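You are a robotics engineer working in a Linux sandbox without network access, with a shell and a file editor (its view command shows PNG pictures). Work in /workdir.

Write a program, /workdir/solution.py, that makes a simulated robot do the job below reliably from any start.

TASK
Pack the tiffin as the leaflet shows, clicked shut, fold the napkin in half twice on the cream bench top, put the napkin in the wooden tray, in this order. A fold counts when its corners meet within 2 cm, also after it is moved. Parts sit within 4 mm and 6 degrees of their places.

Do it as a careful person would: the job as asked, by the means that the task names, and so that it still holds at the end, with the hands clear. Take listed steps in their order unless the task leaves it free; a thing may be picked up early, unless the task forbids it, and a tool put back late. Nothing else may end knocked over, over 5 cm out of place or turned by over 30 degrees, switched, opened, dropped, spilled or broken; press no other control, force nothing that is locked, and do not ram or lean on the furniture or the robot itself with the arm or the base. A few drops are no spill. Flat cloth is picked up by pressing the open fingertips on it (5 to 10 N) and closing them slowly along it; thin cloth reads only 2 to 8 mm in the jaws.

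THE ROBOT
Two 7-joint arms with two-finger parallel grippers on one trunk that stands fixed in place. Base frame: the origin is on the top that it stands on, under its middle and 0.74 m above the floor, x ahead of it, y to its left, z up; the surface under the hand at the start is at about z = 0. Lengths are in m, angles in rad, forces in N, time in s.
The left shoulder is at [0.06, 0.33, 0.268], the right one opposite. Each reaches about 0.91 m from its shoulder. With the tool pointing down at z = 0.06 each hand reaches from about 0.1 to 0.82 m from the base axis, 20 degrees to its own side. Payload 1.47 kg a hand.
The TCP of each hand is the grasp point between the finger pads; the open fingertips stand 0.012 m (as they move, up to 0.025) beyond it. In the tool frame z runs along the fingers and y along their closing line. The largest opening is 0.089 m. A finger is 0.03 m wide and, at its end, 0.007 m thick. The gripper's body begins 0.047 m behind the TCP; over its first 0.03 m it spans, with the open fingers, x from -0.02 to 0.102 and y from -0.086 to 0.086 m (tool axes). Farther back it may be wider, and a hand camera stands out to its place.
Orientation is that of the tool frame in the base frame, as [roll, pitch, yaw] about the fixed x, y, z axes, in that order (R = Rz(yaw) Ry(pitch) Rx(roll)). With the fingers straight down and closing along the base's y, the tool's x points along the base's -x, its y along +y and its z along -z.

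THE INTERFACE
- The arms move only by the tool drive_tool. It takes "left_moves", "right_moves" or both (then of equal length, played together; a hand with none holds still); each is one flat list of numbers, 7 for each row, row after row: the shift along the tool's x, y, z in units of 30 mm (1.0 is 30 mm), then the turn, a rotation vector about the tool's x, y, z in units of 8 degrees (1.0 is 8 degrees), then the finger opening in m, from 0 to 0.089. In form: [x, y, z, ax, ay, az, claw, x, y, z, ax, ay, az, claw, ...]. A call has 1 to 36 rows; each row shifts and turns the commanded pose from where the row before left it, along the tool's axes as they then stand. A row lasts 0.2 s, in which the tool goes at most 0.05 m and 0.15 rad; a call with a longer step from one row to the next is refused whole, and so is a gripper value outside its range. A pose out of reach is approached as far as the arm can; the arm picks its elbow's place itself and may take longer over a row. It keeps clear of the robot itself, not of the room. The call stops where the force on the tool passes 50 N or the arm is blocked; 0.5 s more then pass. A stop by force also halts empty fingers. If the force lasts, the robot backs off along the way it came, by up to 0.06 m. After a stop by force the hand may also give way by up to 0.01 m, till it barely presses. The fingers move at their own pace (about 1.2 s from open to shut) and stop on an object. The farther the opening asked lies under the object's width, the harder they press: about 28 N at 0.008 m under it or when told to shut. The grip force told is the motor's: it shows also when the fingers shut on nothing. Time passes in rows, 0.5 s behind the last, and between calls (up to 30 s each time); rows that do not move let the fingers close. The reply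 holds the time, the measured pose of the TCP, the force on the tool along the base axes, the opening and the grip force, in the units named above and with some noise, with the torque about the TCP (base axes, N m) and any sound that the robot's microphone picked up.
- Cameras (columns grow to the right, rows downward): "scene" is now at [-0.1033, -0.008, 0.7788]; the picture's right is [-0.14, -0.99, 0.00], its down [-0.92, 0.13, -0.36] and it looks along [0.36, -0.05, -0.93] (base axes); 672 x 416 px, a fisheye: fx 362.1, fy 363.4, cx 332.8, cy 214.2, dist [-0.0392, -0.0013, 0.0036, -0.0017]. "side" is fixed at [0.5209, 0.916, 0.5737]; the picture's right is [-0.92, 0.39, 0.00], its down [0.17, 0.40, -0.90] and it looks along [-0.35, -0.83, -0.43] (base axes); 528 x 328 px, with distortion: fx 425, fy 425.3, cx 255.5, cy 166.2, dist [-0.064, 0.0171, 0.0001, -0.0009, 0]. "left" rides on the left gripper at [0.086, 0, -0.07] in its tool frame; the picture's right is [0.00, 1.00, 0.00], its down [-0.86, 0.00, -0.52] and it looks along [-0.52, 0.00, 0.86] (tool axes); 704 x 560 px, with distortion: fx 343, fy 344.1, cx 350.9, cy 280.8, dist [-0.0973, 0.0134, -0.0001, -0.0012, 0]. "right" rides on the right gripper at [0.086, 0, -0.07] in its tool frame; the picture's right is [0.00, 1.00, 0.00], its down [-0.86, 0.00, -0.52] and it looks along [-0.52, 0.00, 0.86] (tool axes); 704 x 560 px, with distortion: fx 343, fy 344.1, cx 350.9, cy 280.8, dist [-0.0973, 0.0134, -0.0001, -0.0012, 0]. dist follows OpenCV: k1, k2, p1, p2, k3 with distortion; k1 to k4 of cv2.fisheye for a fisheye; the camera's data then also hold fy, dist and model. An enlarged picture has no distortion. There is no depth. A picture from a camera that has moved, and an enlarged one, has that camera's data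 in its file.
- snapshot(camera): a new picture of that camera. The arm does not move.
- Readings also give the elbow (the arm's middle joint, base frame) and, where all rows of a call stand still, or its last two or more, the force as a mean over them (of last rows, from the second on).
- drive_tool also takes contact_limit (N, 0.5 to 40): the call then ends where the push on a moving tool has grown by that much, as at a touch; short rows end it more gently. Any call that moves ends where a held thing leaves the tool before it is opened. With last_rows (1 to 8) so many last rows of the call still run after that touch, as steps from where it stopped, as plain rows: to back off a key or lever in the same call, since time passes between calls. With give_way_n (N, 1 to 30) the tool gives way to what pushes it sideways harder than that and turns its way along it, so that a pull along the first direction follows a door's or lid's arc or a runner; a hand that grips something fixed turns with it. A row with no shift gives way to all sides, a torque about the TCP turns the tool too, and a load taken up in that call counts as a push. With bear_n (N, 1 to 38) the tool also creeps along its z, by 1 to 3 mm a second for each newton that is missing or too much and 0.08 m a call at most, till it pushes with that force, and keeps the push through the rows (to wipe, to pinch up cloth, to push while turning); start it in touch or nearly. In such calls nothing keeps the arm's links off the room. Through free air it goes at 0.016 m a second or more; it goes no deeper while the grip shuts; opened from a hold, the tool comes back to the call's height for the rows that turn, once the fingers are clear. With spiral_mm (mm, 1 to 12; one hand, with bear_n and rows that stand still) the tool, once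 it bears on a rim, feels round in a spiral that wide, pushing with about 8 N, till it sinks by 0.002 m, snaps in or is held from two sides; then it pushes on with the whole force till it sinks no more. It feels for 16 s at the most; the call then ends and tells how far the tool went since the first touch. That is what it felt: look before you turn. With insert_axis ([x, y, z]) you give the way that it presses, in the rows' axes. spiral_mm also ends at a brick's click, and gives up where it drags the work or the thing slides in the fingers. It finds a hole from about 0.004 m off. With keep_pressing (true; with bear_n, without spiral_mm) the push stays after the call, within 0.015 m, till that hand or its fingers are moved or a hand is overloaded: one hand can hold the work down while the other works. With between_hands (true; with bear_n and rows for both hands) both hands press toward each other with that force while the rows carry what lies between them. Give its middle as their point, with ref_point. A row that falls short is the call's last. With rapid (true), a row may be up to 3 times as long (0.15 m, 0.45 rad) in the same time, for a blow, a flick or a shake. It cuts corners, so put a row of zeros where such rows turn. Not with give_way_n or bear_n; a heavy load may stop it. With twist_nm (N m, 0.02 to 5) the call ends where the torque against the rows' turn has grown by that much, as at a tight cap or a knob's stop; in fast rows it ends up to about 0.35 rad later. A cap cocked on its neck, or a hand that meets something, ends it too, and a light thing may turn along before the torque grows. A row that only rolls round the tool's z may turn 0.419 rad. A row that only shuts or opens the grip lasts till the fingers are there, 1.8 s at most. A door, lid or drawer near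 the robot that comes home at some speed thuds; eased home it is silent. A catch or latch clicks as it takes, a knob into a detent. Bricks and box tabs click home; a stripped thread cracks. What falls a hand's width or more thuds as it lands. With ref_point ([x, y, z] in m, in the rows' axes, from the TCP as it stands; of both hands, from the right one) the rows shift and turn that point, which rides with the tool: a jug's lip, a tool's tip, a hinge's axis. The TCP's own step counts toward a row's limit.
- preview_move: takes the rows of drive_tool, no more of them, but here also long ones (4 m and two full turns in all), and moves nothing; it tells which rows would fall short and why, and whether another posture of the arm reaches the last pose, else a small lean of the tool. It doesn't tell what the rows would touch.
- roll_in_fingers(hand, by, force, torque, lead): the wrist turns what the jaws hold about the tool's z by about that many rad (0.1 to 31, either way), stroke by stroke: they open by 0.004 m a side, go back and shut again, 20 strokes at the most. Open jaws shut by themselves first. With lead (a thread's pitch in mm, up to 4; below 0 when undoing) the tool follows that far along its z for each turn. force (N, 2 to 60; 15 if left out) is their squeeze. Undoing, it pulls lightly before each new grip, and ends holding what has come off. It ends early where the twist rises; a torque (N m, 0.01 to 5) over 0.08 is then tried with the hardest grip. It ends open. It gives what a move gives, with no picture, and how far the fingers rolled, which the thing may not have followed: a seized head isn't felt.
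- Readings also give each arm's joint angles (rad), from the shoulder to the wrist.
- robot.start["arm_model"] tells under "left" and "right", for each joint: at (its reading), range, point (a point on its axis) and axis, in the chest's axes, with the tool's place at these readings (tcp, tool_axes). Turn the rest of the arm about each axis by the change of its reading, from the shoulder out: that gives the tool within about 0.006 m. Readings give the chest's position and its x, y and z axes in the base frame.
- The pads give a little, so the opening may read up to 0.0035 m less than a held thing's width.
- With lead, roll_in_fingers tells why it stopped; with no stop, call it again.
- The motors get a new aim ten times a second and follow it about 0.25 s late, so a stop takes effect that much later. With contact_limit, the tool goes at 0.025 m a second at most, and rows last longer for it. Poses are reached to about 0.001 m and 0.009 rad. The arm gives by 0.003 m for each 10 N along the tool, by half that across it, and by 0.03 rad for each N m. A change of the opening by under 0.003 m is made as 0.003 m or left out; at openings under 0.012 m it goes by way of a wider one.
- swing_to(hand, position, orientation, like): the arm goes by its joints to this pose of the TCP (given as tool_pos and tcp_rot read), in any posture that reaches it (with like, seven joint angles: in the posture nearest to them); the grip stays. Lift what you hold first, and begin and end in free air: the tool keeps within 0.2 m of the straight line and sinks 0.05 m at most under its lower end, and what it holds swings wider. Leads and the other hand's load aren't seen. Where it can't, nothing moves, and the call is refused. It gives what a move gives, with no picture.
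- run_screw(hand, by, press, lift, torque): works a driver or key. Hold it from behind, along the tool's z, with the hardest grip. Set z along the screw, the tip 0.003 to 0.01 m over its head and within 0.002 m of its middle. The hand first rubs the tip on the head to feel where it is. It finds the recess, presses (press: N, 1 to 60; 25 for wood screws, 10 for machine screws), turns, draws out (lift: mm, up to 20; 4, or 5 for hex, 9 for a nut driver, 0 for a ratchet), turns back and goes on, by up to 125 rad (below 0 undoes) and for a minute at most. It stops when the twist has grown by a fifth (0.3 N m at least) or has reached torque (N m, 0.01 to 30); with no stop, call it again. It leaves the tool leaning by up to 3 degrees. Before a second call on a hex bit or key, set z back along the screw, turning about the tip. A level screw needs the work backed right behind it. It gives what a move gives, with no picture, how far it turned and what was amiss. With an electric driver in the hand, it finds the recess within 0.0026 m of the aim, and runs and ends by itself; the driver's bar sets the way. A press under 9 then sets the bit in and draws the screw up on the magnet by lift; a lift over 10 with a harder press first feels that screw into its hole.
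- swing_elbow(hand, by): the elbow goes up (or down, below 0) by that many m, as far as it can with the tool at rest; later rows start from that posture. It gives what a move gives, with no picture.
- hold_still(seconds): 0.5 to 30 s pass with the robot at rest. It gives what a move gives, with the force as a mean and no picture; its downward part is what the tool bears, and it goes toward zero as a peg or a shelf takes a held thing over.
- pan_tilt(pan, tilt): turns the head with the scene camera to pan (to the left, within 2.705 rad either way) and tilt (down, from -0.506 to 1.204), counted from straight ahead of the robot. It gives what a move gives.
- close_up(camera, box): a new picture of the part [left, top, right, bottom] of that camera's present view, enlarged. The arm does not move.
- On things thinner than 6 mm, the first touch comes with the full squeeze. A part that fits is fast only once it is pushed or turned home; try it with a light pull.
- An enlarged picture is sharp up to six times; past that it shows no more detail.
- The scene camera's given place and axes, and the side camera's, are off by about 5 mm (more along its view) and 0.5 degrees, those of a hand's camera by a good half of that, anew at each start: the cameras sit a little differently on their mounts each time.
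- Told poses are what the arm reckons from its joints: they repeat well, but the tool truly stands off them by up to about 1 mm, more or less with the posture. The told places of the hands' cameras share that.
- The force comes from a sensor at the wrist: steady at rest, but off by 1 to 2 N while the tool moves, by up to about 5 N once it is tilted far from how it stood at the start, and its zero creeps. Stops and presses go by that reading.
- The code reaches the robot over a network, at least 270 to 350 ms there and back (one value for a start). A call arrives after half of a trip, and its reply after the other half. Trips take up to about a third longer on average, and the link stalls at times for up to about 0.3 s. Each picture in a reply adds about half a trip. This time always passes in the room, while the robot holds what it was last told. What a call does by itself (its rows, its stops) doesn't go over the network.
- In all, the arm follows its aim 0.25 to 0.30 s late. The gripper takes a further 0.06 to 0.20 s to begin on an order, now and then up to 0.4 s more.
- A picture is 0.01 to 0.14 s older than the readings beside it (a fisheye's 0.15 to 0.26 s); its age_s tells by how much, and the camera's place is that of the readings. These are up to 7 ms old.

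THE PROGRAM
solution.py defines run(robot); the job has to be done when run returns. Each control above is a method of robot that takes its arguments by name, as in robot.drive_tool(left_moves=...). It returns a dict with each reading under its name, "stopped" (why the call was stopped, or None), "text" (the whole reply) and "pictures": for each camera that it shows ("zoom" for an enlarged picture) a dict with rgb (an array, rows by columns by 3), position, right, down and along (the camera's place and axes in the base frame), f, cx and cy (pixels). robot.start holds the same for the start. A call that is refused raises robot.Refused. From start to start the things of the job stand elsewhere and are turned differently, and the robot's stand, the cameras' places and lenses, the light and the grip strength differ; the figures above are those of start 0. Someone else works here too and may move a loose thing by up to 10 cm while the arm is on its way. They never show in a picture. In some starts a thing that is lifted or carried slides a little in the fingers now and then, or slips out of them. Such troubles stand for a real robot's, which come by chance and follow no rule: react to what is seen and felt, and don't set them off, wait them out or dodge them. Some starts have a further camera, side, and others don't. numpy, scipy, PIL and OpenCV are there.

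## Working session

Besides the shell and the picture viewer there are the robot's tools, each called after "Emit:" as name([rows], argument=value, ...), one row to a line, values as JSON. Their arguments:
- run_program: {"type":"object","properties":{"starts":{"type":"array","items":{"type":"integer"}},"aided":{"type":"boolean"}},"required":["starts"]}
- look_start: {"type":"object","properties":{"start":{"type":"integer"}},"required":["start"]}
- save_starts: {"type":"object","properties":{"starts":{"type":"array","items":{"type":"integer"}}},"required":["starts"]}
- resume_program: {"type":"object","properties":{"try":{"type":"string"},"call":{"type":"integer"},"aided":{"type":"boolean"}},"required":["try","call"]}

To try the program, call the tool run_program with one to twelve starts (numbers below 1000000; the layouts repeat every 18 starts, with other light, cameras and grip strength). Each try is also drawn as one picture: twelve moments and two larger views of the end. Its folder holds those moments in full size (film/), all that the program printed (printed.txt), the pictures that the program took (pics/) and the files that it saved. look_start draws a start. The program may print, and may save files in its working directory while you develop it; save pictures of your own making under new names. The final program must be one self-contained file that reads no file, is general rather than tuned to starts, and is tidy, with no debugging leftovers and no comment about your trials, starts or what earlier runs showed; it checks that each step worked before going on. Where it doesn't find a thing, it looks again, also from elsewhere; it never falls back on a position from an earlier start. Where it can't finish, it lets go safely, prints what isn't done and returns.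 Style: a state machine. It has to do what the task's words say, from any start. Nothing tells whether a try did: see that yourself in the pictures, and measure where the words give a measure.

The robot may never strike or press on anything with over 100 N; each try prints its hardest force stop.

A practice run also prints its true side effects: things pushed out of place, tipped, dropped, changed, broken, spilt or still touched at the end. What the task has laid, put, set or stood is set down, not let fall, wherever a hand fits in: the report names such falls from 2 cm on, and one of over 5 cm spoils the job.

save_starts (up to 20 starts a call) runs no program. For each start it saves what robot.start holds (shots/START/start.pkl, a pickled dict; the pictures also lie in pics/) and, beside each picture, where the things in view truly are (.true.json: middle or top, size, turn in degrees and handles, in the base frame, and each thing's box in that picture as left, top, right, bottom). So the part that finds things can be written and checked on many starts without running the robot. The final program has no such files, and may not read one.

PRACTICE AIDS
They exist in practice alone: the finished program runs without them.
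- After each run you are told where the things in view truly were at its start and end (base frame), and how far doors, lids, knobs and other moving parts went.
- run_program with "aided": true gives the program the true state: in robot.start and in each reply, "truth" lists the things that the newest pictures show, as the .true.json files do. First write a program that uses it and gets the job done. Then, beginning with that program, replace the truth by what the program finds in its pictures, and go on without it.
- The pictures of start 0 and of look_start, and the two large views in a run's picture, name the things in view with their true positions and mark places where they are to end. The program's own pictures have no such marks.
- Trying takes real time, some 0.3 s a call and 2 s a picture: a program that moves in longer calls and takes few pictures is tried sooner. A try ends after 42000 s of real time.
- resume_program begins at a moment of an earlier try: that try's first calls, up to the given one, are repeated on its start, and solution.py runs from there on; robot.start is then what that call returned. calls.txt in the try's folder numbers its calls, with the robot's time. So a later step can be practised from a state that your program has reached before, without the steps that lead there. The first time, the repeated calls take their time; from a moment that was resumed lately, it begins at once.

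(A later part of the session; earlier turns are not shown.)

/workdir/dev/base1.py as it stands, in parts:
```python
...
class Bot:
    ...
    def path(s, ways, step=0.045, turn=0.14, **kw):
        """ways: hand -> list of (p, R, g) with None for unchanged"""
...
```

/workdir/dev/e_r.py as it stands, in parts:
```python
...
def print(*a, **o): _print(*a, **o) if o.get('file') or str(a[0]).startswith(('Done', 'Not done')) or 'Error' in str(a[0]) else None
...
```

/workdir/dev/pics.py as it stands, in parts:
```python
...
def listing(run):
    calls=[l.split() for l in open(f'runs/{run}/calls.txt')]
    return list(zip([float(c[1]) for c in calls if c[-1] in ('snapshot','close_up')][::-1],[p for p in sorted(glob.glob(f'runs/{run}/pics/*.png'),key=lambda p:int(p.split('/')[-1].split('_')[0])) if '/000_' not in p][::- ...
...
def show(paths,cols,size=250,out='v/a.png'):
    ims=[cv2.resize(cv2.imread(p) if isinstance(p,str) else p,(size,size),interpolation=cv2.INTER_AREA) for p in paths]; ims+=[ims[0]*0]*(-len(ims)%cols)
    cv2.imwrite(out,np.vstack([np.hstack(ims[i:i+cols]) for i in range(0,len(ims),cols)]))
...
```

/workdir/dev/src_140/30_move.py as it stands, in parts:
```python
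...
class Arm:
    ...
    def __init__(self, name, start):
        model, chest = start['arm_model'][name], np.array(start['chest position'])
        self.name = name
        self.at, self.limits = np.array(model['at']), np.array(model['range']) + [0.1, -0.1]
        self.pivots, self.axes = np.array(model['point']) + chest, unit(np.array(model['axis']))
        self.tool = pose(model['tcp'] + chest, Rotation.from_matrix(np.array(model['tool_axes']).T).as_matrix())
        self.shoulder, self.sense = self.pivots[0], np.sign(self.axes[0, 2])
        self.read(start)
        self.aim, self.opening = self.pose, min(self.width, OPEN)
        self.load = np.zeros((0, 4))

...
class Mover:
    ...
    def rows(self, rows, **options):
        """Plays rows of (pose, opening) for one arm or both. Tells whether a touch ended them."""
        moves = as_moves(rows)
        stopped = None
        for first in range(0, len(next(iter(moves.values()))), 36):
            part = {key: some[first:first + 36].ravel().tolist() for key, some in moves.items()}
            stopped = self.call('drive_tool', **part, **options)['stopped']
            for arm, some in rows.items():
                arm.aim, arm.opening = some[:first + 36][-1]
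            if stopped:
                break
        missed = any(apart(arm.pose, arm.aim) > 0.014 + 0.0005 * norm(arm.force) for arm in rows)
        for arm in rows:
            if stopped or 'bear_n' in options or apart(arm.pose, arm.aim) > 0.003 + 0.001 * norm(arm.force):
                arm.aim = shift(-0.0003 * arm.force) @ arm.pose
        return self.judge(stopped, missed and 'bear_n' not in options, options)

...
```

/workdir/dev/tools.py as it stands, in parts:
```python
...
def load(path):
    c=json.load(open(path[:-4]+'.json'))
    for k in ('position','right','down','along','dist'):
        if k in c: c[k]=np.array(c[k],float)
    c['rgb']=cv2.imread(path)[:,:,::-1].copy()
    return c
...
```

```bash
cd /workdir; awk '$2>640 && $2<860' runs/140_start220/calls.txt | tr '\n' ';' | sed 's/ s / /g; s/drive_tool/d/g'; echo; ls runs/140_start220/pics | grep png | tail -60 | tr '\n' ' '; echo; echo; awk '$2>560 && $2<760' runs/140_start231/calls.txt | tr '\n' ';' | sed 's/ s / /g; s/drive_tool/d/g'; echo;  ls runs/140_start231/pics | grep png | tr '\n' ' ' | cut -c1200-3200; cat dev/pics.py; cat dev/x_job.py
```

```text
327 642.8 d;328 644.7 d;329 646.0 d;330 652.7 d;331 654.1 d;332 654.4 close_up;333 655.1 close_up;334 656.9 d;335 658.8 d;336 660.2 d;337 661.8 d;338 664.5 d;339 665.9 d;340 667.2 d;341 668.5 d;342 669.8 d;343 671.5 d;344 673.4 d;345 675.4 d;346 676.9 d;347 678.0 d;348 678.5 close_up;349 679.2 close_up;350 681.4 swing_to;351 683.5 d;352 684.0 close_up;353 685.7 d;354 686.1 close_up;355 687.5 d;356 690.6 d;357 692.8 d;358 694.3 d;359 702.6 d;360 708.7 d;361 709.1 close_up;362 710.5 d;363 713.0 d;364 714.5 d;365 716.4 d;366 721.0 swing_to;367 722.3 d;368 722.7 close_up;369 724.2 d;370 724.6 close_up;371 726.0 d;372 728.9 d;373 730.8 d;374 733.5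 d;375 735.4 d;376 735.9 close_up;377 737.8 d;378 738.2 snapshot;379 744.6 d;380 750.6 d;381 752.3 d;382 754.2 d;383 755.8 d;384 757.0 d;385 760.4 swing_to;386 760.8 close_up;387 766.2 swing_to;388 766.6 close_up;389 773.2 swing_to;390 773.6 close_up;391 776.2 swing_to;392 776.6 close_up;393 786.7 swing_to;394 787.1 close_up;395 790.4 close_up;396 792.9 swing_to;397 793.4 close_up;398 796.7 swing_to;399 797.1 close_up;400 800.2 swing_to;401 800.5 close_up;402 819.5 swing_to;403 819.9 close_up;404 822.8 swing_to;405 823.2 close_up;406 829.3 swing_to;407 829.7 close_up;408 838.7 swing_to;409 840.5 d;410 840.9 close_up;411 842.5 d;412 842.9 close_up;413 844.2 d;414 849.6 d;415 851.5 d;416 853.3 d;417 855.1 d;418 856.7 d;419 857.9 d;
298_zoom.png 306_zoom.png 307_zoom.png 315_zoom.png 316_zoom.png 321_zoom.png 323_zoom.png 329_zoom.png 335_left.png 338_left.png 340_left.png 343_zoom.png 345_zoom.png 352_zoom.png 359_left.png 361_left.png 363_left.png 366_zoom.png 368_zoom.png 376_zoom.png 377_zoom.png 392_zoom.png 393_zoom.png 396_zoom.png 398_zoom.png 406_zoom.png 413_zoom.png 416_zoom.png 422_zoom.png 424_left.png 432_zoom.png 435_zoom.png 437_zoom.png 439_zoom.png 441_zoom.png 442_zoom.png 444_zoom.png 446_zoom.png 448_zoom.png 451_zoom.png 453_zoom.png 455_zoom.png 458_zoom.png 460_zoom.png 470_zoom.png 473_zoom.png 483_zoom.png 485_zoom.png 495_zoom.png 497_zoom.png 508_zoom.png 510_zoom.png 520_zoom.png 522_zoom.png 533_zoom.png 535_zoom.png 545_zoom.png 547_zoom.png 557_zoom.png 560_zoom.png 

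297 561.2 d;298 562.8 d;299 564.6 d;300 568.1 swing_to;301 568.4 snapshot;302 571.4 swing_to;303 571.7 snapshot;304 574.3 swing_to;305 574.6 snapshot;306 578.7 swing_to;307 581.0 d;308 581.3 close_up;309 583.0 d;310 583.3 close_up;311 584.6 d;312 587.6 d;313 589.0 d;314 590.9 d;315 593.5 d;316 596.9 d;317 597.2 close_up;318 598.7 d;319 601.5 d;320 603.0 d;321 604.8 d;322 607.6 swing_to;323 607.9 snapshot;324 610.8 swing_to;325 611.2 snapshot;326 613.7 swing_to;327 614.1 snapshot;328 620.3 swing_to;329 622.3 d;330 622.6 close_up;331 624.0 d;332 624.4 close_up;333 625.7 d;334 628.5 d;335 630.3 d;336 631.5 d;337 638.6 d;338 639.9 d;339 640.2 close_up;340 640.8 close_up;341 642.5 d;342 644.3 d;343 645.9 d;344 647.7 d;345 653.0 d;346 654.2 d;347 655.5 d;348 656.8 d;349 658.5 d;350 660.5 d;351 662.3 d;352 663.7 d;353 664.8 d;354 665.1 close_up;355 665.7 close_up;356 671.0 swing_to;357 672.2 d;358 673.8 d;359 674.2 close_up;360 675.8 d;361 676.1 close_up;362 677.3 d;363 680.3 d;364 682.1 d;365 683.6 d;366 691.7 d;367 696.0 d;368 696.3 close_up;369 697.5 d;370 698.8 d;371 700.7 d;372 702.5 d;373 704.0 d;374 711.4 swing_to;375 712.7 d;376 713.0 close_up;377 714.4 d;378 714.7 close_up;379 716.0 d;380 719.0 d;381 720.8 d;382 723.5 d;383 725.5 d;384 725.8 close_up;385 727.6 d;386 727.9 snapshot;387 734.6 d;388 735.0 close_up;389 736.8 d;390 737.1 snapshot;391 742.6 d;392 749.6 d;393 751.6 d;394 753.2 d;395 755.1 d;396 756.5 d;397 757.8 d;
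 367_left.png 369_left.png 371_left.png 374_zoom.png 376_zoom.png 384_zoom.png 385_zoom.png 399_zoom.png 400_zoom.png 405_zoom.png 407_zoom.png 414_zoom.png 423_zoom.png 425_zoom.png 431_zoom.png 433_left.png 435_zoom.png 437_left.png 448_zoom.png 450_zoom.png 461_zoom.png 463_zoom.png 475_zoom.png 477_zoom.png 488_zoom.png 490_zoom.png 502_zoom.png 504_zoom.png 510_zoom.png 512_zoom.png 514_zoom.png 516_zoom.png 518_zoom.png 520_zoom.png 522_zoom.png 524_zoom.png 526_zoom.png 528_zoom.png 530_zoom.png 532_zoom.png 536_zoom.png 538_zoom.png 544_zoom.png 553_zoom.png 555_zoom.png 567_zoom.png 568_zoom.png 574_zoom.png 575_zoom.png 586_zoom.png 588_left.png 598_zoom.png 600_zoom.png 602_zoom.png 604_zoom.png 606_zoom.png 607_zoom.png 609_zoom.png 611_zoom.png 613_zoom.png 616_zoom.png 618_zoom.png 620_zoom.png 622_zoom.png 624_zoom.png 626_zoom.png 628_zoom.png 630_zoom.png 633_zoom.png 636_zoom.png 638_zoom.png 640_zoom.png 642_zoom.png 644_zoom.png 646_zoom.png 648_zoom.png 650_zoom.png 652_zoom.png 654_zoom.png 657_zoom.png 659_zoom.png 661_zoom.png 663_zoom.png 665_zoom.png 667_zoom.png 669_zoom.png 671_zoom.png 674_zoom.png 676_zoom.png 678_zoom.png 680_zoom.png 683_zoom.png 685_zoom.png 688_zoom.png 690_zoom.png 692_zoom.png 694_zoom.png 696_zoom.png 700_zoom.png 702_zoom.png 704_zoom.png 706_zoom.png 708_zoom.png 710_zoom.png 712_zoom.png 714_zoom.png 716_zoom.png 718_zoom.png 721_zoom.png 723_zoom.png 725_zoom.png 728_zoom.png 731_zoom.png 733_zoom.png 735_zoom.png 737_zoom.png 740_zoom.png 742_zoom.png 744_zoom.png 746_zoom.png 
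# pics.py RUN 'regex' offset count [size] : pictures taken from the log line on (offset in pictures)
import sys,re,glob,cv2,numpy as np
def listing(run):
    calls=[l.split() for l in open(f'runs/{run}/calls.txt')]
    return list(zip([float(c[1]) for c in calls if c[-1] in ('snapshot','close_up')][::-1],[p for p in sorted(glob.glob(f'runs/{run}/pics/*.png'),key=lambda p:int(p.split('/')[-1].split('_')[0])) if '/000_' not in p][::-1]))[::-1]
def after(run,rx,off,n,which=0):
    t=[float(l.split()[0]) for l in open(f'runs/{run}/log.txt') if re.search(rx,l) and l[0].isdigit()][which]; L=listing(run)
    i=next((i for i,(q,_) in enumerate(L) if q>t+0.6),len(L)); return [p for _,p in L[i+off:i+off+n]]
def show(paths,cols,size=250,out='v/a.png'):
    ims=[cv2.resize(cv2.imread(p) if isinstance(p,str) else p,(size,size),interpolation=cv2.INTER_AREA) for p in paths]; ims+=[ims[0]*0]*(-len(ims)%cols)
    cv2.imwrite(out,np.vstack([np.hstack(ims[i:i+cols]) for i in range(0,len(ims),cols)]))
if __name__=='__main__':
    a=sys.argv[3:]; show(sum((after(a[i],a[i+1],int(a[i+2]),int(a[i+3])) for i in range(0,len(a),4)),[]),int(sys.argv[1]),int(sys.argv[2]))

import pickle, traceback
def hook(job, robot):
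    m, e, k, p, f = job.mover, job.eyes, job.scout, job.packer, job.folder
    s = Spy(m, robot); log = open('log.txt', 'a')
    def true_carrier():
        t = s.t['tiffin carrier']; return upright([*t['centre'][:2], t['foot_top_z'][0]], t['yaw'] * DEG) @ shift([-0.011, 0.022, 0])
    def note(tag, *a):
        a = list(a)
        try:
            if tag in ('find', 'confirm', 'seat'):
                part, frame = a[:2]; t = s.t[{'cover': 'steel cover', 'handle': 'carrying handle', 'spoon': 'tiffin spoon', 'carrier': 'carrying handle'}.get(part.name, part.name)]
                if frame is not None:
                    own = {'handle': 0.0185 * Z, 'carrier': 0.0185 * Z, 'spoon': (0.005, 0, 0.053)}.get(part.name) if part.name in ('handle', 'spoon', 'carrier') else part.height / 2 * Z
                    frame = mm(apply(frame, own) - t['centre'])
                a[:2] = part.name, frame
                if tag == 'seat': a += ['true', mm(apply(inverse(true_carrier()), t['centre']) - part.seat), t['tilt']]
            if tag == 'check': d = inverse(true_carrier()) @ a[0]; a[0] = (mm(place_of(d)[:2]), round(float(yaw_of(d) / DEG), 1))
            if tag in ('strip', 'quarter'):
                c = apply(inverse(f.hem if tag == 'strip' else f.quarter), np.array(s.t['napkin']['own_corners']))
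                a += ['true', str(mm(c)).replace(' ', ''), *([mm(spread(c))] if tag == 'quarter' else [])]
        except KeyError: a = [x.name if hasattr(x, 'name') else mm(place_of(x)) if getattr(x, 'shape', 0) == (4, 4) else x for x in a]
        if tag == 'STATE':
            a += ['call', BASE[0] + s.n]
            pickle.dump(dict(state=a[0], room=m.room.__dict__, mounts=e.mounts, whites=e.whites, carrier=k.carrier, places=k.places, seated=k.seated, tried=p.tried, clicked=p.clicked, vacated=p.vacated, origin=p.origin and (p.origin[0].name, p.origin[1]), waiting=[q.name for q in job.waiting], spreads=job.spreads, cloth=job.cloth, to_do=job.to_do, aims=[(q.aim, q.opening) for q in m.arms],
                             folder={n: ([(c.pose, c.hems, c.score) for c in v] if n == 'tops' and v else v) for n, v in f.__dict__.items() if n in ('site', 'middle', 'hem', 'tops', 'sense', 'quarter', 'splays')}), open(f'st_{BASE[0] + s.n}.pkl', 'wb'))
        print(f'{getattr(s, "time", 0):.0f}', tag, *a, file=log, flush=True)
    k.note = p.note = m.note = f.note = job.note = note
    return s
BASE = [0]
def revive(job, path):
    m, e, k, p, f = job.mover, job.eyes, job.scout, job.packer, job.folder
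    d = pickle.load(open(path, 'rb')); m.room.__dict__.update(d['room']); e.mounts, e.whites = d['mounts'], d['whites']; k.carrier, k.places, k.seated = d['carrier'], d['places'], d['seated']
    p.tried, p.clicked = d.get('tried', {}), d.get('clicked', set()); job.waiting = [NAMED[n] for n in d.get('waiting', [n.name for n in PARTS if n.name not in k.seated])]; job.spreads = d.get('spreads', 0); job.cloth = d.get('cloth')
    p.vacated = d.get('vacated'); p.origin = d.get('origin') and (NAMED.get(d['origin'][0], TIFFIN), d['origin'][1])
    job.to_do = d.get('to_do', job.to_do); f.__dict__.update(d.get('folder', {}))
    if f.tops: f.tops = [Corner(*c) for c in f.tops]
    for arm, (aim, opening) in zip(m.arms, d.get('aims', [])): arm.aim, arm.opening = aim, opening
    return d.get('state')
def mend_start(robot):
    st = dict(pickle.load(open(f'/workdir/shots/{START % 18}/start.pkl', 'rb'))); st.update({k: v for k, v in robot.start.items() if k not in ('pictures', 'truth')})
    st['truth'] = robot.start.get('truth', []); robot.start = st
RESUME = {}
def run(robot):
    try:
        if START in RESUME:
            assert robot.start['time_s'] > 1, 'resume driver on a fresh start'
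            r, call, *more = RESUME[START]; mend_start(robot); job = Job(robot); BASE[0] = call; hook(job, robot)
            state = revive(job, f'/workdir/runs/{r:03d}_start{START}/' + (more[0] if more else f'st_{call}.pkl')); job.eyes.look('left'); job.eyes.look('right')
            if job.cloth is None and job.waiting: job.cloth = KDTree(job.folder.inspect().cloth()[:, :2])
            job.run(getattr(job, more[1] if more[1:] else state))
        else: job = Job(robot); hook(job, robot); job.run(job.survey)
    except Exception: print(traceback.format_exc()[-700:])
```

```bash
cd /workdir; cat > /tmp/p.py <<'E'
import sys; sys.path.insert(0,'dev')
from pics import *
run,t0,t1=sys.argv[1],float(sys.argv[2]),float(sys.argv[3])
L=[(t,p) for t,p in listing(run) if t0<=t<=t1]
print([(t,p.split('/')[-1]) for t,p in L])
ims=[]
for t,p in L:
    im=cv2.resize(cv2.imread(p),(400,400),interpolation=cv2.INTER_AREA); cv2.putText(im,str(t),(5,25),0,0.9,(0,255,0),2); ims.append(im)
show(ims,int(sys.argv[4]),int(sys.argv[5]),sys.argv[6] if sys.argv[6:] else 'v/a.png')
E
cp /tmp/p.py dev/span.py; python3 dev/span.py 140_start220 708 794 4 300; python3 dev/span.py 140_start231 660 738 4 300 v/b.png
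```

```text
[(709.1, '406_zoom.png'), (722.7, '413_zoom.png'), (724.6, '416_zoom.png'), (735.9, '422_zoom.png'), (738.2, '424_left.png'), (760.8, '432_zoom.png'), (766.6, '435_zoom.png'), (773.6, '437_zoom.png'), (776.6, '439_zoom.png'), (787.1, '441_zoom.png'), (790.4, '442_zoom.png'), (793.4, '444_zoom.png')]
[(665.1, '399_zoom.png'), (665.7, '400_zoom.png'), (674.2, '405_zoom.png'), (676.1, '407_zoom.png'), (696.3, '414_zoom.png'), (713.0, '423_zoom.png'), (714.7, '425_zoom.png'), (725.8, '431_zoom.png'), (727.9, '433_left.png'), (735.0, '435_zoom.png'), (737.1, '437_left.png')]
```

View /workdir/v/a.png

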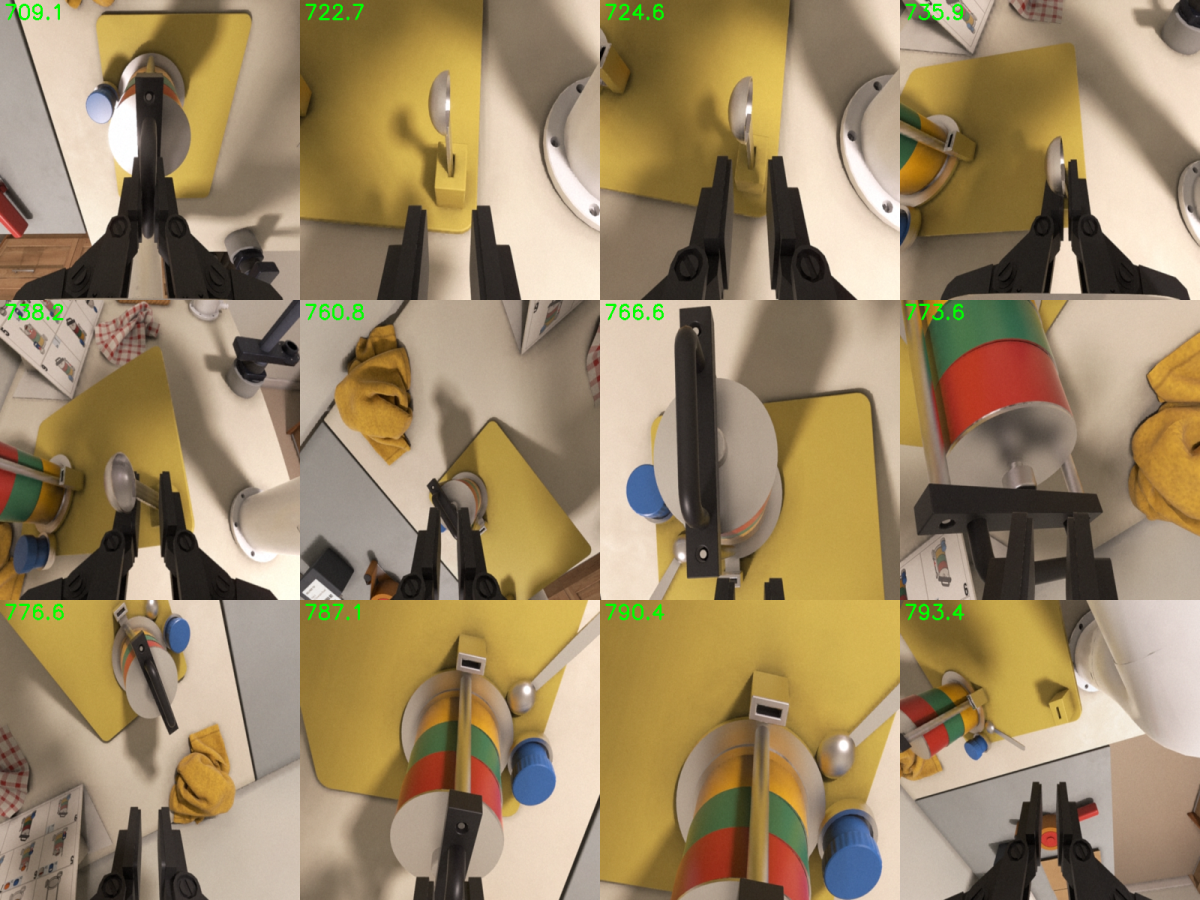

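View /workdir/v/b.png

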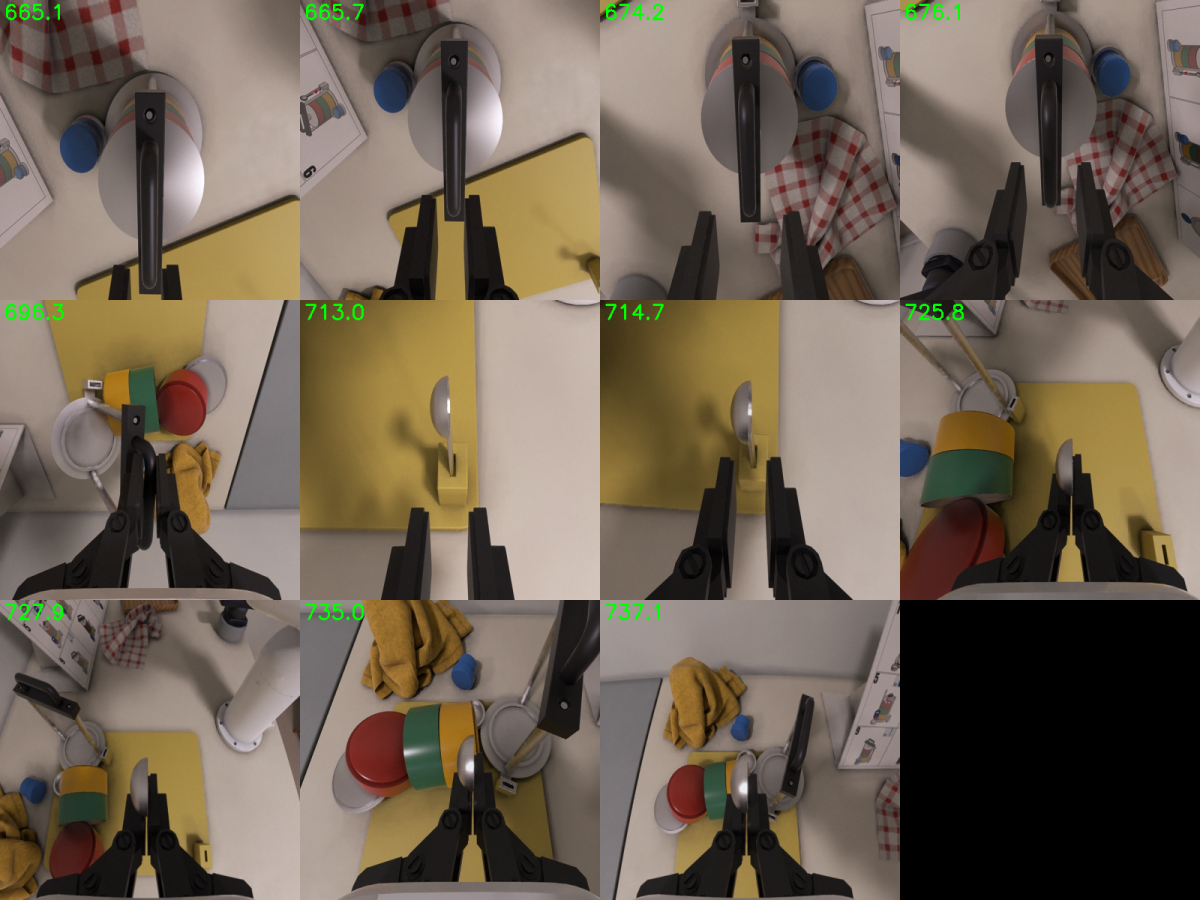

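```bash
cd /workdir; python3 - <<'E'
import sys,json; sys.path.insert(0,'dev')
from pics import *
ps=['runs/140_start220/pics/416_zoom.png','runs/140_start220/pics/422_zoom.png','runs/140_start220/pics/424_left.png','runs/140_start231/pics/407_zoom.png','runs/140_start231/pics/414_zoom.png','runs/140_start231/film/07_711s.png']
show(ps,3,520)
for p in ps[:5]+['runs/140_start220/pics/406_zoom.png']:
    j=json.load(open(p.replace('.png','.json'))); print(p[-14:],{k:np.round(j[k],3).tolist() for k in ('position','right','along')})
E
cat src/30_move.py
```

```text
s/416_zoom.png {'position': [0.198, 0.421, 0.21], 'right': [-0.99, -0.142, -0.002], 'along': [0.059, -0.399, -0.915]}
s/422_zoom.png {'position': [0.309, 0.338, 0.231], 'right': [-1.0, 0.01, 0.03], 'along': [-0.031, -0.41, -0.912]}
s/424_left.png {'position': [0.311, 0.338, 0.331], 'right': [-0.999, 0.016, 0.034], 'along': [-0.038, -0.413, -0.91]}
s/407_zoom.png {'position': [0.374, 0.306, 0.289], 'right': [0.923, -0.386, 0.003], 'along': [-0.199, -0.484, -0.852]}
s/414_zoom.png {'position': [0.337, 0.514, 0.285], 'right': [0.016, 1.0, -0.004], 'along': [0.512, -0.011, -0.859]}
s/406_zoom.png {'position': [0.508, 0.318, 0.28], 'right': [-0.005, -1.0, 0.008], 'along': [-0.516, -0.005, -0.856]}

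# ------------------------------------------------------------------ moving

OPEN = 0.089
CAMERA = np.array([0.086, 0.0, -0.07])
CAMERA_PITCH = 31 * DEG
GIVE = np.array([0.00015, 0.00015, 0.0003])    # of the arm, for each newton
SPRAWL = 0.00012    # how far each newton of a downward push drives the tool away from the shoulder
STRETCHED = 0.55    # the elbow's angle below which the arm is too straight to move calmly
HEADROOM = 0.87    # for the wrist, in a swing
SAG = 0.04    # how far the hand may pass under its reckoned way in the middle of a swing
POSTURES = (0, 0), (1, 0), (-1, 0), (0, 1), (0, -1)
REST = {name: shift((0.42, y, 0.56)) @ pointing(0, 30 * DEG) for name, y in (('left', 0.44), ('right', -0.335))}

# Bodies are filled with balls: rows of x, y, z and radius.
NOBODY = np.array([[0, 0, 9.0, 0]])
MAST = np.array([[0, 0, 0.03, 0.055], [0, 0, 0.08, 0.04], [0.055, 0, 0.085, 0.03]]
                + [[-0.22 * (z - 0.08), 0, z, 0.025] for z in np.arange(0.12, 0.7, 0.04)])
PALM = np.array([[0, y, -0.071, 0.024] for y in (-0.03, 0, 0.03)]
                + [[0, y, -0.1, 0.03] for y in (-0.023, 0.023)]
                + [[0, y, -0.132, 0.036] for y in (-0.015, 0.015)]
                + [[0.088, 0, -0.073, 0.021], [0.058, 0, -0.1, 0.013], [-0.045, 0, -0.1, 0.018],
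                   [-0.045, 0, -0.125, 0.018], [0, 0, -0.17, 0.043], [0, 0, -0.21, 0.046], [0, 0, -0.255, 0.05]])
KNUCKLES = np.array([[0, y, -0.06, 0.016] for y in (-0.072, 0.072)])


def hand_balls(width):
    tip, half = finger_length(width), width / 2
    finger = [[x, half + 0.0035, tip - 0.0035, 0.0035] for x in (-0.006, 0.006)]
    finger += [[x, half + 0.005, tip - back, 0.005] for x in (-0.01, 0, 0.01) for back in (0.014, 0.024)]
    finger += [[x, half + 0.007, tip - 0.038, 0.008] for x in (-0.008, 0.008)]
    finger += [[0, half + 0.012, tip - 0.058, 0.015], [0, 0.8 * half + 0.03, tip - 0.07, 0.014],
               [0, 0.6 * half + 0.046, tip - 0.082, 0.014]]
    return np.vstack([finger, np.array(finger) * [1, -1, 1, 1], PALM])


def balls_at(centres, radii):
    return np.concatenate([centres, np.broadcast_to(radii, centres.shape[:-1])[..., None]], -1)


def moved_balls(frame, balls):
    return balls_at(apply(frame, balls[:, :3]), balls[:, 3])


def joined(*bodies):
    return np.concatenate(bodies, -2)


def ball_gap(first, second):
    a, b = first[..., :3], second[..., :3]
    squares = norm(a)[..., None] ** 2 + norm(b)[..., None, :] ** 2 - 2 * a @ b.swapaxes(-1, -2)
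    return (np.sqrt(abs(squares)) - first[..., 3:] - second[..., None, :, 3]).min((-1, -2))


def in_pieces(ways, step, angle):
    """Ways, which are lists of poses, cut alike into short, straight pieces."""
    ways = [np.broadcast_arrays(*way) for way in ways]
    fine = [[way[0]] for way in ways]
    for goals in list(zip(*ways))[1:]:
        starts = [way[-1] for way in fine]
        count = max(max(apart(a, b).max() / step, norm(spin_of(inverse(a) @ b)).max() / angle)
                    for a, b in zip(starts, goals))
        for way, start, goal in zip(fine, starts, goals):
            way += [blend(start, goal, share) for share in np.linspace(0, 1, int(count) + 2)[1:]]
    return fine


def choices(*values):
    """Every combination of the values, as one flat array for each of them."""
    return [some.ravel() for some in np.meshgrid(*values, indexing='ij')]


def best_of(gaps, merits, complaint):
    """The number of the choice with the most merit among those that have clearance."""
    if not (gaps > 0).any():
        raise Setback(complaint)
    return np.where(gaps > 0, merits, -np.inf).argmax()


def outside(aside, above):
    """The distance from a body's side and top taken together, below 0 inside it."""
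    return np.hypot(np.maximum(aside, 0), np.maximum(above, 0)) + np.minimum(np.maximum(aside, above), 0)


def local(frame, points):
    return np.moveaxis(apply(inverse(frame), points), -1, 0)


def as_moves(rows):
    """Each arm's rows of (pose, opening) in the robot's own form."""
    moves = {}
    for arm, some in rows.items():
        goals = np.array([arm.aim] + [goal for goal, _ in some])
        steps = inverse(goals[:-1]) @ goals[1:]
        moves[arm.name + '_moves'] = np.c_[place_of(steps) / 0.03, spin_of(steps) / (8 * DEG),
                                           [opening for _, opening in some]]
    return moves


def tube(top, outer, inner=-1, height=9):
    """An upright tube by the middle of its top, its radii and its height."""
    return *top, outer, inner, top[2] - height


class Room:
    """What the arms must keep clear of: the bench, upright tubes, the tray, the leaflet and the walls."""

    def __init__(self):
        self.tubes = {'stands': [tube((0, 0, 0.012), 0.056), tube((0.06, 0.33, 0.012), 0.065),
                                 tube((0.06, -0.33, 0.012), 0.065)]}
        self.leaflet = self.tray = self.board = None
        self.front, self.right = 0.62, -0.44

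    def gaps(self, points, ignore=()):
        gaps = [self.front - points[..., 0], points[..., 1] - self.right]
        for x, y, top, outer, inner, foot in sum((self.tubes[name] for name in self.tubes if name not in ignore), []):
            away, z = np.hypot(points[..., 0] - x, points[..., 1] - y), points[..., 2]
            gaps.append(outside(np.maximum(away - outer, inner - away), np.maximum(z - top, foot - z)))
        if self.tray is not None and 'tray' not in ignore:
            x, y, z = local(self.tray, points)
            beyond = outside(abs(x) - TRAY_HALF, abs(y) - TRAY_HALF)
            gaps.append(outside(np.maximum(beyond, -beyond - TRAY_WALL), z - TRAY_TOP))
        if self.leaflet is not None:
            x, y, z = local(self.leaflet, points)
            before = z * np.sin(LEAFLET_LEAN) - x * np.cos(LEAFLET_LEAN)
            gaps.append(np.max([before, abs(y) - LEAFLET_HALF, z - LEAFLET_TOP], axis=0))
        return np.min(gaps, axis=0)

    def gap(self, balls, ignore=()):
        over_bench = np.where(balls[..., 3] < 0.012, 1.0, balls[..., 2] - BOARD_TOP)
        return (np.minimum(self.gaps(balls[..., :3], ignore), over_bench) - balls[..., 3]).min(-1)

    def off_ground(self, balls):
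        """Whether all these balls keep out of the bench and the board."""
        x, y, z = local(self.board, balls[..., :3])
        beside = outside(abs(x) - BOARD_HALF[0], abs(y) - BOARD_HALF[1]) > balls[..., 3] + 0.002
        return (z - balls[..., 3] > np.where(beside, -0.002, BOARD_TOP - 0.001)).all(-1)

    def on_ground(self, point):
        """The point set down on the board or on the bench."""
        on_board = self.board is not None and (abs(local(self.board, point)[:2]) < BOARD_HALF).all()
        return vector(point[0], point[1], BOARD_TOP * on_board)

    def stances(self, point, radius):
        """The poses in which a round thing can stand at this point: level, or tilted over the edge of the board."""
        spot = local(self.board, point)[:2]
        off = np.sign(spot) * np.maximum(abs(spot) - BOARD_HALF + 0.005, 0)
        level = [shift(self.on_ground(point))]
        if not 0 < norm(off) < radius + 0.005:
            return level
        tilt = np.arcsin(BOARD_TOP / (radius + max(norm(off) - 0.005, 0)))
        return level + [upright((*point[:2], radius * np.sin(tilt)), yaw_of(self.board) + heading(off)) @ turn(Y, tilt)]

    def free_top(self, points, ignore=()):
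        """How far points on the bench lie from everything that stands on it."""
        gaps = [self.gaps(points * [1, 1, 0], ignore)]
        for name, frame, half in (('tray', self.tray, (TRAY_HALF, TRAY_HALF)), ('board', self.board, BOARD_HALF)):
            if frame is not None and name not in ignore:
                x, y, _ = local(frame, points)
                gaps.append(outside(abs(x) - half[0], abs(y) - half[1]))
        return np.min(gaps, axis=0)


class Arm:
    """One arm: its kinematics, its newest readings and the pose that it was last told."""

    def __init__(self, name, start):
        model, chest = start['arm_model'][name], np.array(start['chest position'])
        self.name = name
        self.at, self.limits = np.array(model['at']), np.array(model['range']) + [0.1, -0.1]
        self.pivots, self.axes = np.array(model['point']) + chest, unit(np.array(model['axis']))
        self.tool = pose(model['tcp'] + chest, Rotation.from_matrix(np.array(model['tool_axes']).T).as_matrix())
        self.shoulder, self.sense = self.pivots[0], np.sign(self.axes[0, 2])
        self.read(start)
        self.aim, self.opening = self.pose, min(self.width, OPEN)
        self.load = np.zeros((0, 4))

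    def read(self, reply):
        value = {key[len(self.name) + 1:]: reply[key] for key in reply if key.startswith(self.name + '_')}
        self.pose = pose(value['tool_pos'], Rotation.from_euler('xyz', value['tcp_rot']).as_matrix())
        self.joints, self.force = np.array(value['joint angles']), np.array(value['force'])
        self.width = value['grip_width']

    @contextmanager
    def unladen(self):
        """For moves in which the load is meant to touch something."""
        load, self.load = self.load, self.load[:0]
        try:
            yield
        finally:
            self.load = load

    def chain(self, joints):
        """The tool pose, and a point and the direction of each joint's axis."""
        turns = turn(self.axes, joints - self.at)
        turns[..., :3, 3] = self.pivots - np.einsum('...ij,...j', turns[..., :3, :3], self.pivots)
        for i in range(1, 7):
            turns[..., i, :, :] = turns[..., i - 1, :, :] @ turns[..., i, :, :]
        pivots, axes = (np.einsum('...ij,...j', turns[..., :3, :3], some) for some in (self.pivots, self.axes))
        return turns[..., 6, :, :] @ self.tool, pivots + place_of(turns), axes

    def solve(self, goals, seeds):
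        """Joint angles near the seeds for a row of goals, and which of them reach their goal."""
        joints, missed, busy = seeds.copy(), np.ones(len(seeds)), np.arange(len(seeds))
        for _ in range(30):
            tool, pivots, axes = self.chain(joints[busy])
            error = np.c_[place_of(goals[busy]) - place_of(tool), 0.3 * spin_of(goals[busy] @ inverse(tool))]
            effects = np.concatenate([np.cross(axes, place_of(tool)[:, None] - pivots), 0.3 * axes], -1)
            weights = np.linalg.solve(effects.swapaxes(1, 2) @ effects + 1e-4 * np.eye(6), error[..., None])
            step = (effects @ weights)[..., 0]
            size, missed[busy] = abs(step).max(1), norm(error)
            joints[busy] = np.clip(joints[busy] + step / np.maximum(1, 2 * size[:, None]), *self.limits.T)
            busy = busy[size > 0.0015]
            if not len(busy):
                break
        return joints, missed < 0.002

    def seeds(self, goals, swing=0, twist=0):
        """Rough joint angles for a row of goals, with the elbow swung aside or the wrist twisted over."""
        wrists = apply(goals, -0.2 * Z) - self.shoulder
        near = (norm(wrists[:, :2]) < 0.27)[:, None]
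        if twist:
            seeds = np.where(near, [0, 0, 0, 2.6, 2.6 * twist, -0.5, 0], [0, 0.3, 0, 2.0, 2.8 * twist, -1.1, 0])
        else:
            seeds = np.where(near, [0, -0.5, 0.9 * swing, 2.6, 0, 1.1, 0], [0, 0, 0.6 * swing, 2.0, 0, 1.1, 0])
        seeds[:, 0] = self.sense * heading(wrists) - seeds[:, 2]
        seeds[:, 6] = np.clip(self.sense * yaw_of(inverse(self.chain(seeds)[0]) @ goals), -2.8, 2.8)
        return seeds

    def leeway(self, joints):
        """How far the arm is from a joint's limit and from being stretched straight, as a clearance."""
        spare = np.minimum(joints - self.limits[:, 0], self.limits[:, 1] - joints).min(-1)
        return 0.003 + 0.1 * np.minimum(spare, 0.5 * np.maximum(joints[..., 3] - STRETCHED, 0))

    def balls(self, joints, width):
        """Balls for the column, the upper arm, the forearm, the open knuckles, and the hand with its load."""
        tool, pivots, axes = self.chain(joints)
        (shoulder, bend, elbow, wrist), axes = np.moveaxis(pivots, -2, 0)[1:5], np.moveaxis(axes, -2, 0)
        forward, inward = axes[4] * np.sign((axes[4] * (wrist - elbow)).sum(-1, keepdims=True)), self.sense * axes[1]
        column = [shoulder * [1, 1, 0] + z * Z for z in (0.03, 0.08, 0.13, 0.18, 0.23)]
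        column += [shoulder + side * inward for side in (-0.04, 0, 0.05, 0.095)]
        upper = [shoulder + share * (bend - shoulder) + side * inward
                 for share, side in ((0.2, 0.095), (0.4, 0.07), (0.5, 0), (0.7, 0), (0.9, 0))]
        upper += [elbow + side * axes[3] for side in (-0.035, 0.035)]
        fore = [wrist - back * forward for back in (0.14, 0.2, 0.26)]
        fore += [wrist - back * forward + side * axes[5] for back in (0, 0.07) for side in (-0.035, 0.035)]
        return (balls_at(np.stack(column, -2), 0.051), balls_at(np.stack(upper, -2), [0.052] * 5 + [0.06] * 2),
                balls_at(np.stack(fore, -2), 0.05), moved_balls(tool, KNUCKLES),
                moved_balls(tool, np.vstack([hand_balls(width), self.load])))

    def body(self, joints=None, width=None):
        return joined(*(self.balls(self.joints, self.width) if joints is None else self.balls(joints, width)))


class Mover:
    """Plans and makes the moves of both arms."""

    def __init__(self, robot):
        self.robot = robot
        self.arms = self.left, self.right = Arm('left', robot.start), Arm('right', robot.start)
        self.room = Room()
        self.resting = {arm: self.plan(arm, [REST[arm.name]], OPEN, partner=NOBODY)[1][0] for arm in self.arms}
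        self.room.right = min(self.room.right, self.right.body()[:, 1].min() - 0.08)
        self.heard = ''

    def call(self, control, **arguments):
        try:
            reply = getattr(self.robot, control)(**arguments)
        except self.robot.Refused as refusal:
            raise Setback(f'{control} was refused: {refusal}') from None
        for arm in self.arms:
            if arm.name + '_tool_pos' in reply:
                arm.read(reply)
        self.heard += ' '.join(line for line in reply['text'].splitlines() if line.startswith('heard'))
        return reply

    def other(self, arm):
        return self.right if arm is self.left else self.left

    def gap(self, arm, joints, width, ignore, partner):
        """The least clearance of the arm in these postures; its hand may come closer than its links."""
        column, upper, fore, knuckles, hand = arm.balls(joints, width)
        links, wide = joined(upper, fore), joined(knuckles, hand)
        return np.min([self.room.gap(hand, ignore), self.room.gap(links) - 0.01,
                       ball_gap(wide, joined(column, upper)) - 0.02, ball_gap(wide, MAST) - 0.012,
                       ball_gap(links, MAST) - 0.015, ball_gap(fore, column) + 0.01,
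                       ball_gap(joined(column, links, wide), partner) - 0.02], axis=0)

    def trace(self, arm, way, width, ignore=(), partner=None, posture=None):
        """Follows a way whose poses are rows of choices. Gives each choice's clearance and joint angles."""
        way = np.array([goals if goals.ndim == 3 else goals[None] for goals in way])
        partner = self.other(arm).body() if partner is None else partner
        partner = np.broadcast_to(partner, way.shape[:2] + partner.shape[-2:])
        best, traces = np.full(way.shape[1], -1.0), np.zeros(way.shape[:2] + (7,))
        cramped = (norm(apply(way, -0.2 * Z)[..., :2] - arm.shoulder[:2]) < 0.25).any(0)
        for swing, twist in POSTURES[:5 if posture is None else 1]:
            gaps, joints = np.where((best < 0.015) & (cramped | (not twist)), 1.0, -1.0), np.zeros_like(traces)
            joints[-1] = arm.seeds(way[0], swing, twist) if posture is None else posture
            for i, goals in enumerate(way):
                live = gaps > np.maximum(best, 0)
                if not live.any():
                    break
                joints[i, live], reached = arm.solve(goals[live], joints[i - 1, live])
                found = np.where(reached, self.gap(arm, joints[i, live], width, ignore, partner[i, live]), -1)
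                gaps[live] = np.min([gaps[live], found, arm.leeway(joints[i, live])], axis=0)
            better = gaps > np.where(best > 0, best + 0.003 + 0.005 * abs(twist), 0)
            best[better], traces[:, better] = gaps[better], joints[:, better]
        return best, traces

    def plan(self, arm, way, width, ignore=(), partner=None, posture=None):
        """For each choice of way: its clearance, below 0 where there is none, and the posture to begin in."""
        gaps, traces = self.trace(arm, in_pieces([way], 0.08, 0.5)[0], width, ignore, partner, posture)
        return np.where((traces[0, :, 3] > STRETCHED) | (posture is not None), gaps, -1), traces[0]

    def plan_both(self, ways, width, ignore=()):
        """The same for both arms moving side by side."""
        left_way, right_way = map(np.array, in_pieces(ways, 0.1, 0.6))
        gaps, left = self.trace(self.left, left_way, width, ignore, NOBODY)
        live, right = gaps > 0, np.zeros_like(left)
        both, right[:, live] = self.trace(self.right, right_way[:, live], width, ignore,
                                          self.left.body(left[:, live], width))
        gaps[live] = np.minimum(gaps[live], both)
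        return gaps, np.stack([left[0], right[0]], 1)

    def choose(self, way, width, merits, ignore=(), clearance=0.0, favour=0.05):
        """The arm that can go this way while the other rests, its best choice and the posture to begin in."""
        plans = [self.plan(arm, way, width, ignore, other.body(self.resting[other], OPEN))
                 for arm, other in zip(self.arms, self.arms[::-1])]
        gaps, postures = map(np.array, zip(*plans))
        if not (gaps > clearance).any():
            return None
        merits = merits + np.minimum(gaps - clearance, 0.015) - 0.003 * abs(postures[..., 4]) + [[favour], [0]]
        which, best = divmod(np.where(gaps > clearance, merits, -np.inf).argmax(), gaps.shape[1])
        return self.arms[which], best, postures[which, best]

    def rows(self, rows, **options):
        """Plays rows of (pose, opening) for one arm or both. Tells whether a touch ended them."""
        moves = as_moves(rows)
        stopped = None
        for first in range(0, len(next(iter(moves.values()))), 36):
            part = {key: some[first:first + 36].ravel().tolist() for key, some in moves.items()}
            stopped = self.call('drive_tool', **part, **options)['stopped']
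            for arm, some in rows.items():
                arm.aim, arm.opening = some[:first + 36][-1]
            if stopped:
                break
        missed = any(apart(arm.pose, arm.aim) > 0.014 + 0.0005 * norm(arm.force) for arm in rows)
        for arm in rows:
            if stopped or 'bear_n' in options or apart(arm.pose, arm.aim) > 0.003 + 0.001 * norm(arm.force):
                arm.aim = shift(-0.0003 * arm.force) @ arm.pose
        return self.judge(stopped, missed and 'bear_n' not in options, options)

    @staticmethod
    def judge(stopped, missed, options=()):
        if stopped and 'left the tool' in stopped:
            raise Slipped('it slipped out of the fingers')
        if stopped and ('spiral_mm' in options or 'contact_limit' in options and 'force' in stopped):
            return True
        if stopped or missed:
            raise FellShort(f'a move fell short ({stopped or "out of reach"})')
        return False

    def drive(self, ways, step=0.035, **options):
        """Moves one arm or both in straight lines through their goals, side by side."""
        fine = in_pieces([[arm.aim, *way] for arm, way in ways.items()], step, 0.12)
        return self.rows({arm: [(goal, arm.opening) for goal in way[1:]] for arm, way in zip(ways, fine)}, **options)

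    def go(self, arm, *goals, **options):
        return self.drive({arm: goals}, **options)

    def lift(self, arm, height, **options):
        return self.go(arm, raised(arm.aim, height), **options)

    def feel(self, arm, goal, force=4, step=0.002):
        """Creeps to the goal. Tells whether the hand touched something on the way."""
        return self.go(arm, goal, step=step, contact_limit=force)

    def push(self, arm):
        """Pushes straight down, ever harder till something clicks, and eases off. Tells whether it clicked."""
        self.heard, start = '', arm.pose
        inward = unit((arm.shoulder - place_of(start)) * [1, 1, 0])
        for wanted in (6, 13, 20, 27, 33, 38, 42, 44, 44):
            more = wanted - arm.force[2]
            astray = (arm.force * GIVE + place_of(start) - place_of(arm.pose)) * [1, 1, 0]
            step = astray + more * (SPRAWL * inward - GIVE * Z)
            self.rows({arm: [(shift(step) @ arm.aim, arm.opening)] * 2})
            self.note('push', wanted, np.round(arm.force, 1), np.round(1000 * (place_of(arm.pose) - place_of(start)), 1), self.heard)
            if self.heard or arm.pose[2, 3] < start[2, 3] - 0.012:
                break
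        with suppress(Slipped):
            self.rows({arm: [(blend(arm.aim, start, share), arm.opening) for share in (0.3, 0.6, 1, 1)]})
        return bool(self.heard)

    def line_up(self, arm, goal):
        """Takes out what the tool still stands aside of the goal."""
        for _ in range(3):
            aside = (place_of(goal) - place_of(arm.pose))[:2]
            if norm(aside) > 0.0006:
                self.rows({arm: [(shift(0.8 * aside) @ arm.aim, arm.opening)] * 3})

    def grip(self, arm, opening):
        if opening != arm.opening:
            self.rows({arm: [(arm.aim, opening)] * 2})

    def swing(self, arm, goal, joints, splits=2):
        """Moves by the joints; if that is refused, in halves or at last by rows. Tells whether it got there."""
        angles = Rotation.from_matrix(goal[:3, :3]).as_euler('xyz')
        try:
            reply = self.call('swing_to', hand=arm.name, position=goal[:3, 3].tolist(),
                              orientation=angles.tolist(), like=joints.tolist())
        except Setback:
            halves = np.linspace(arm.joints, joints, 3)[1:]
            goals = arm.chain(halves[0])[0], goal
            if splits:
                return all(self.swing(arm, *stop, splits - 1) for stop in zip(goals, halves))
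            return abs(joints - arm.joints).max() < 0.5 and not self.go(arm, *goals)
        missed = apart(arm.pose, goal) > 0.01
        arm.aim = arm.pose if missed or reply['stopped'] else goal
        self.judge(reply['stopped'], missed)
        return True

    def swing_stops(self, arm, postures, margin, ignore):
        """Postures that split a swing through these into pieces that keep near their lines; None if not clear."""
        legs = [np.linspace(first, last, int(abs(last - first).max() / 0.07) + 3)
                for first, last in zip(postures, postures[1:])]
        way = np.vstack(legs)
        hand, ramp = arm.balls(way, arm.opening)[-1], 0.002 * np.arange(len(way)) - 0.004
        sunk = hand - SAG * np.sin(np.linspace(0, np.pi, len(way)))[:, None, None] * [0, 0, 1, 0]
        gaps = np.min([self.gap(arm, way, arm.opening, ignore, self.other(arm).body()), self.room.gap(sunk, ignore),
                       hand[..., 2].min(1) - 0.055], axis=0)
        ends = np.minimum(gaps[[0, -1]], 0)
        tight = (gaps < np.minimum(np.minimum(ends[0] + ramp, ends[1] + ramp[::-1]), margin))[1:-1].any()
        if tight or way[:, 3].min() < STRETCHED or hand[..., 2].max() > HEADROOM:
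            return None
        stops = []
        for leg in legs:
            tools = place_of(arm.chain(leg)[0])
            bulge = norm(np.cross(tools - tools[0], unit(tools[-1] - tools[0]))).max()
            sag = min(tools[0, 2], tools[-1, 2]) - tools[:, 2].min()
            stops += list(np.linspace(leg[0], leg[-1], int(max(bulge / 0.12, sag / 0.03)) + 2)[1:])
        return stops

    def routes(self, arm, goal, joints, ignore):
        """Clear ways to the goal, the plainest first: how far to rise, the postures to swing to, how far to sink."""
        heights, partner = np.array([0, 0.05, 0.1, 0.16, 0.24]), self.other(arm).body()
        ends = []
        for frame, posture in ((arm.pose, arm.joints), (goal, joints)):
            postures, reached = arm.solve(raised(frame, heights), np.tile(posture, (5, 1)))
            clear = reached & (self.gap(arm, postures, arm.opening, ignore, partner) > -0.005) | (heights == 0)
            ends.append(list(zip(heights, postures[np.logical_and.accumulate(clear)])))
        pairs = sorted(product(*ends), key=lambda pair: pair[0][0] + pair[1][0])
        detours = np.random.default_rng(0).normal(size=(40, 7)) * np.linspace(0.15, 0.7, 40)[:, None]
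        for margin, asides, some in ((0.02, [None], pairs[:6]), (0.008, [None], pairs), (0.008, detours, pairs[::4]),
                                     (0.002, [None], pairs)):
            for aside, ((rise, first), (drop, last)) in product(asides, some):
                vias = [] if aside is None else [np.clip((first + last) / 2 + aside, *arm.limits.T)]
                stops = self.swing_stops(arm, [first, *vias, last], margin, ignore)
                if stops:
                    yield rise, stops, drop

    def travel(self, arm, goal, joints=None, ignore=()):
        """Swings to the goal through free air, by another way where one is refused."""
        if joints is None:
            (gap,), (joints,) = self.plan(arm, [goal], arm.opening, ignore)
            if gap <= 0:
                raise Setback('a pose is out of reach')
        for tried in range(6):
            route = next(islice(self.routes(arm, goal, joints, ignore), tried * tried, None), None)
            if route is None:
                break
            rise, postures, drop = route
            goals = [arm.chain(posture)[0] for posture in postures[:-1]] + [raised(goal, drop)]
            with suppress(FellShort):
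                if rise:
                    self.lift(arm, rise)
                if all(self.swing(arm, *stop) for stop in zip(goals, postures)):
                    return self.go(arm, goal) if drop else None
        if self.plan(arm, [arm.aim, goal], arm.opening, ignore, posture=arm.joints)[0][0] <= 0:
            raise Setback('there is no clear way for the arm')
        return self.go(arm, goal)

    def rest(self, arm):
        if apart(arm.pose, REST[arm.name]) > 0.01:
            self.travel(arm, REST[arm.name], self.resting[arm])


def viewing(point, yaw, distance, lean):
    """The tool pose whose camera stands on the yaw side of the point and looks at it, leaning so far."""
    eye = upright(point, yaw) @ shift(vector(distance * np.sin(lean), 0, distance * np.cos(lean)))
    return eye @ pointing(0, CAMERA_PITCH - lean - 13 * DEG) @ shift(-CAMERA)
```

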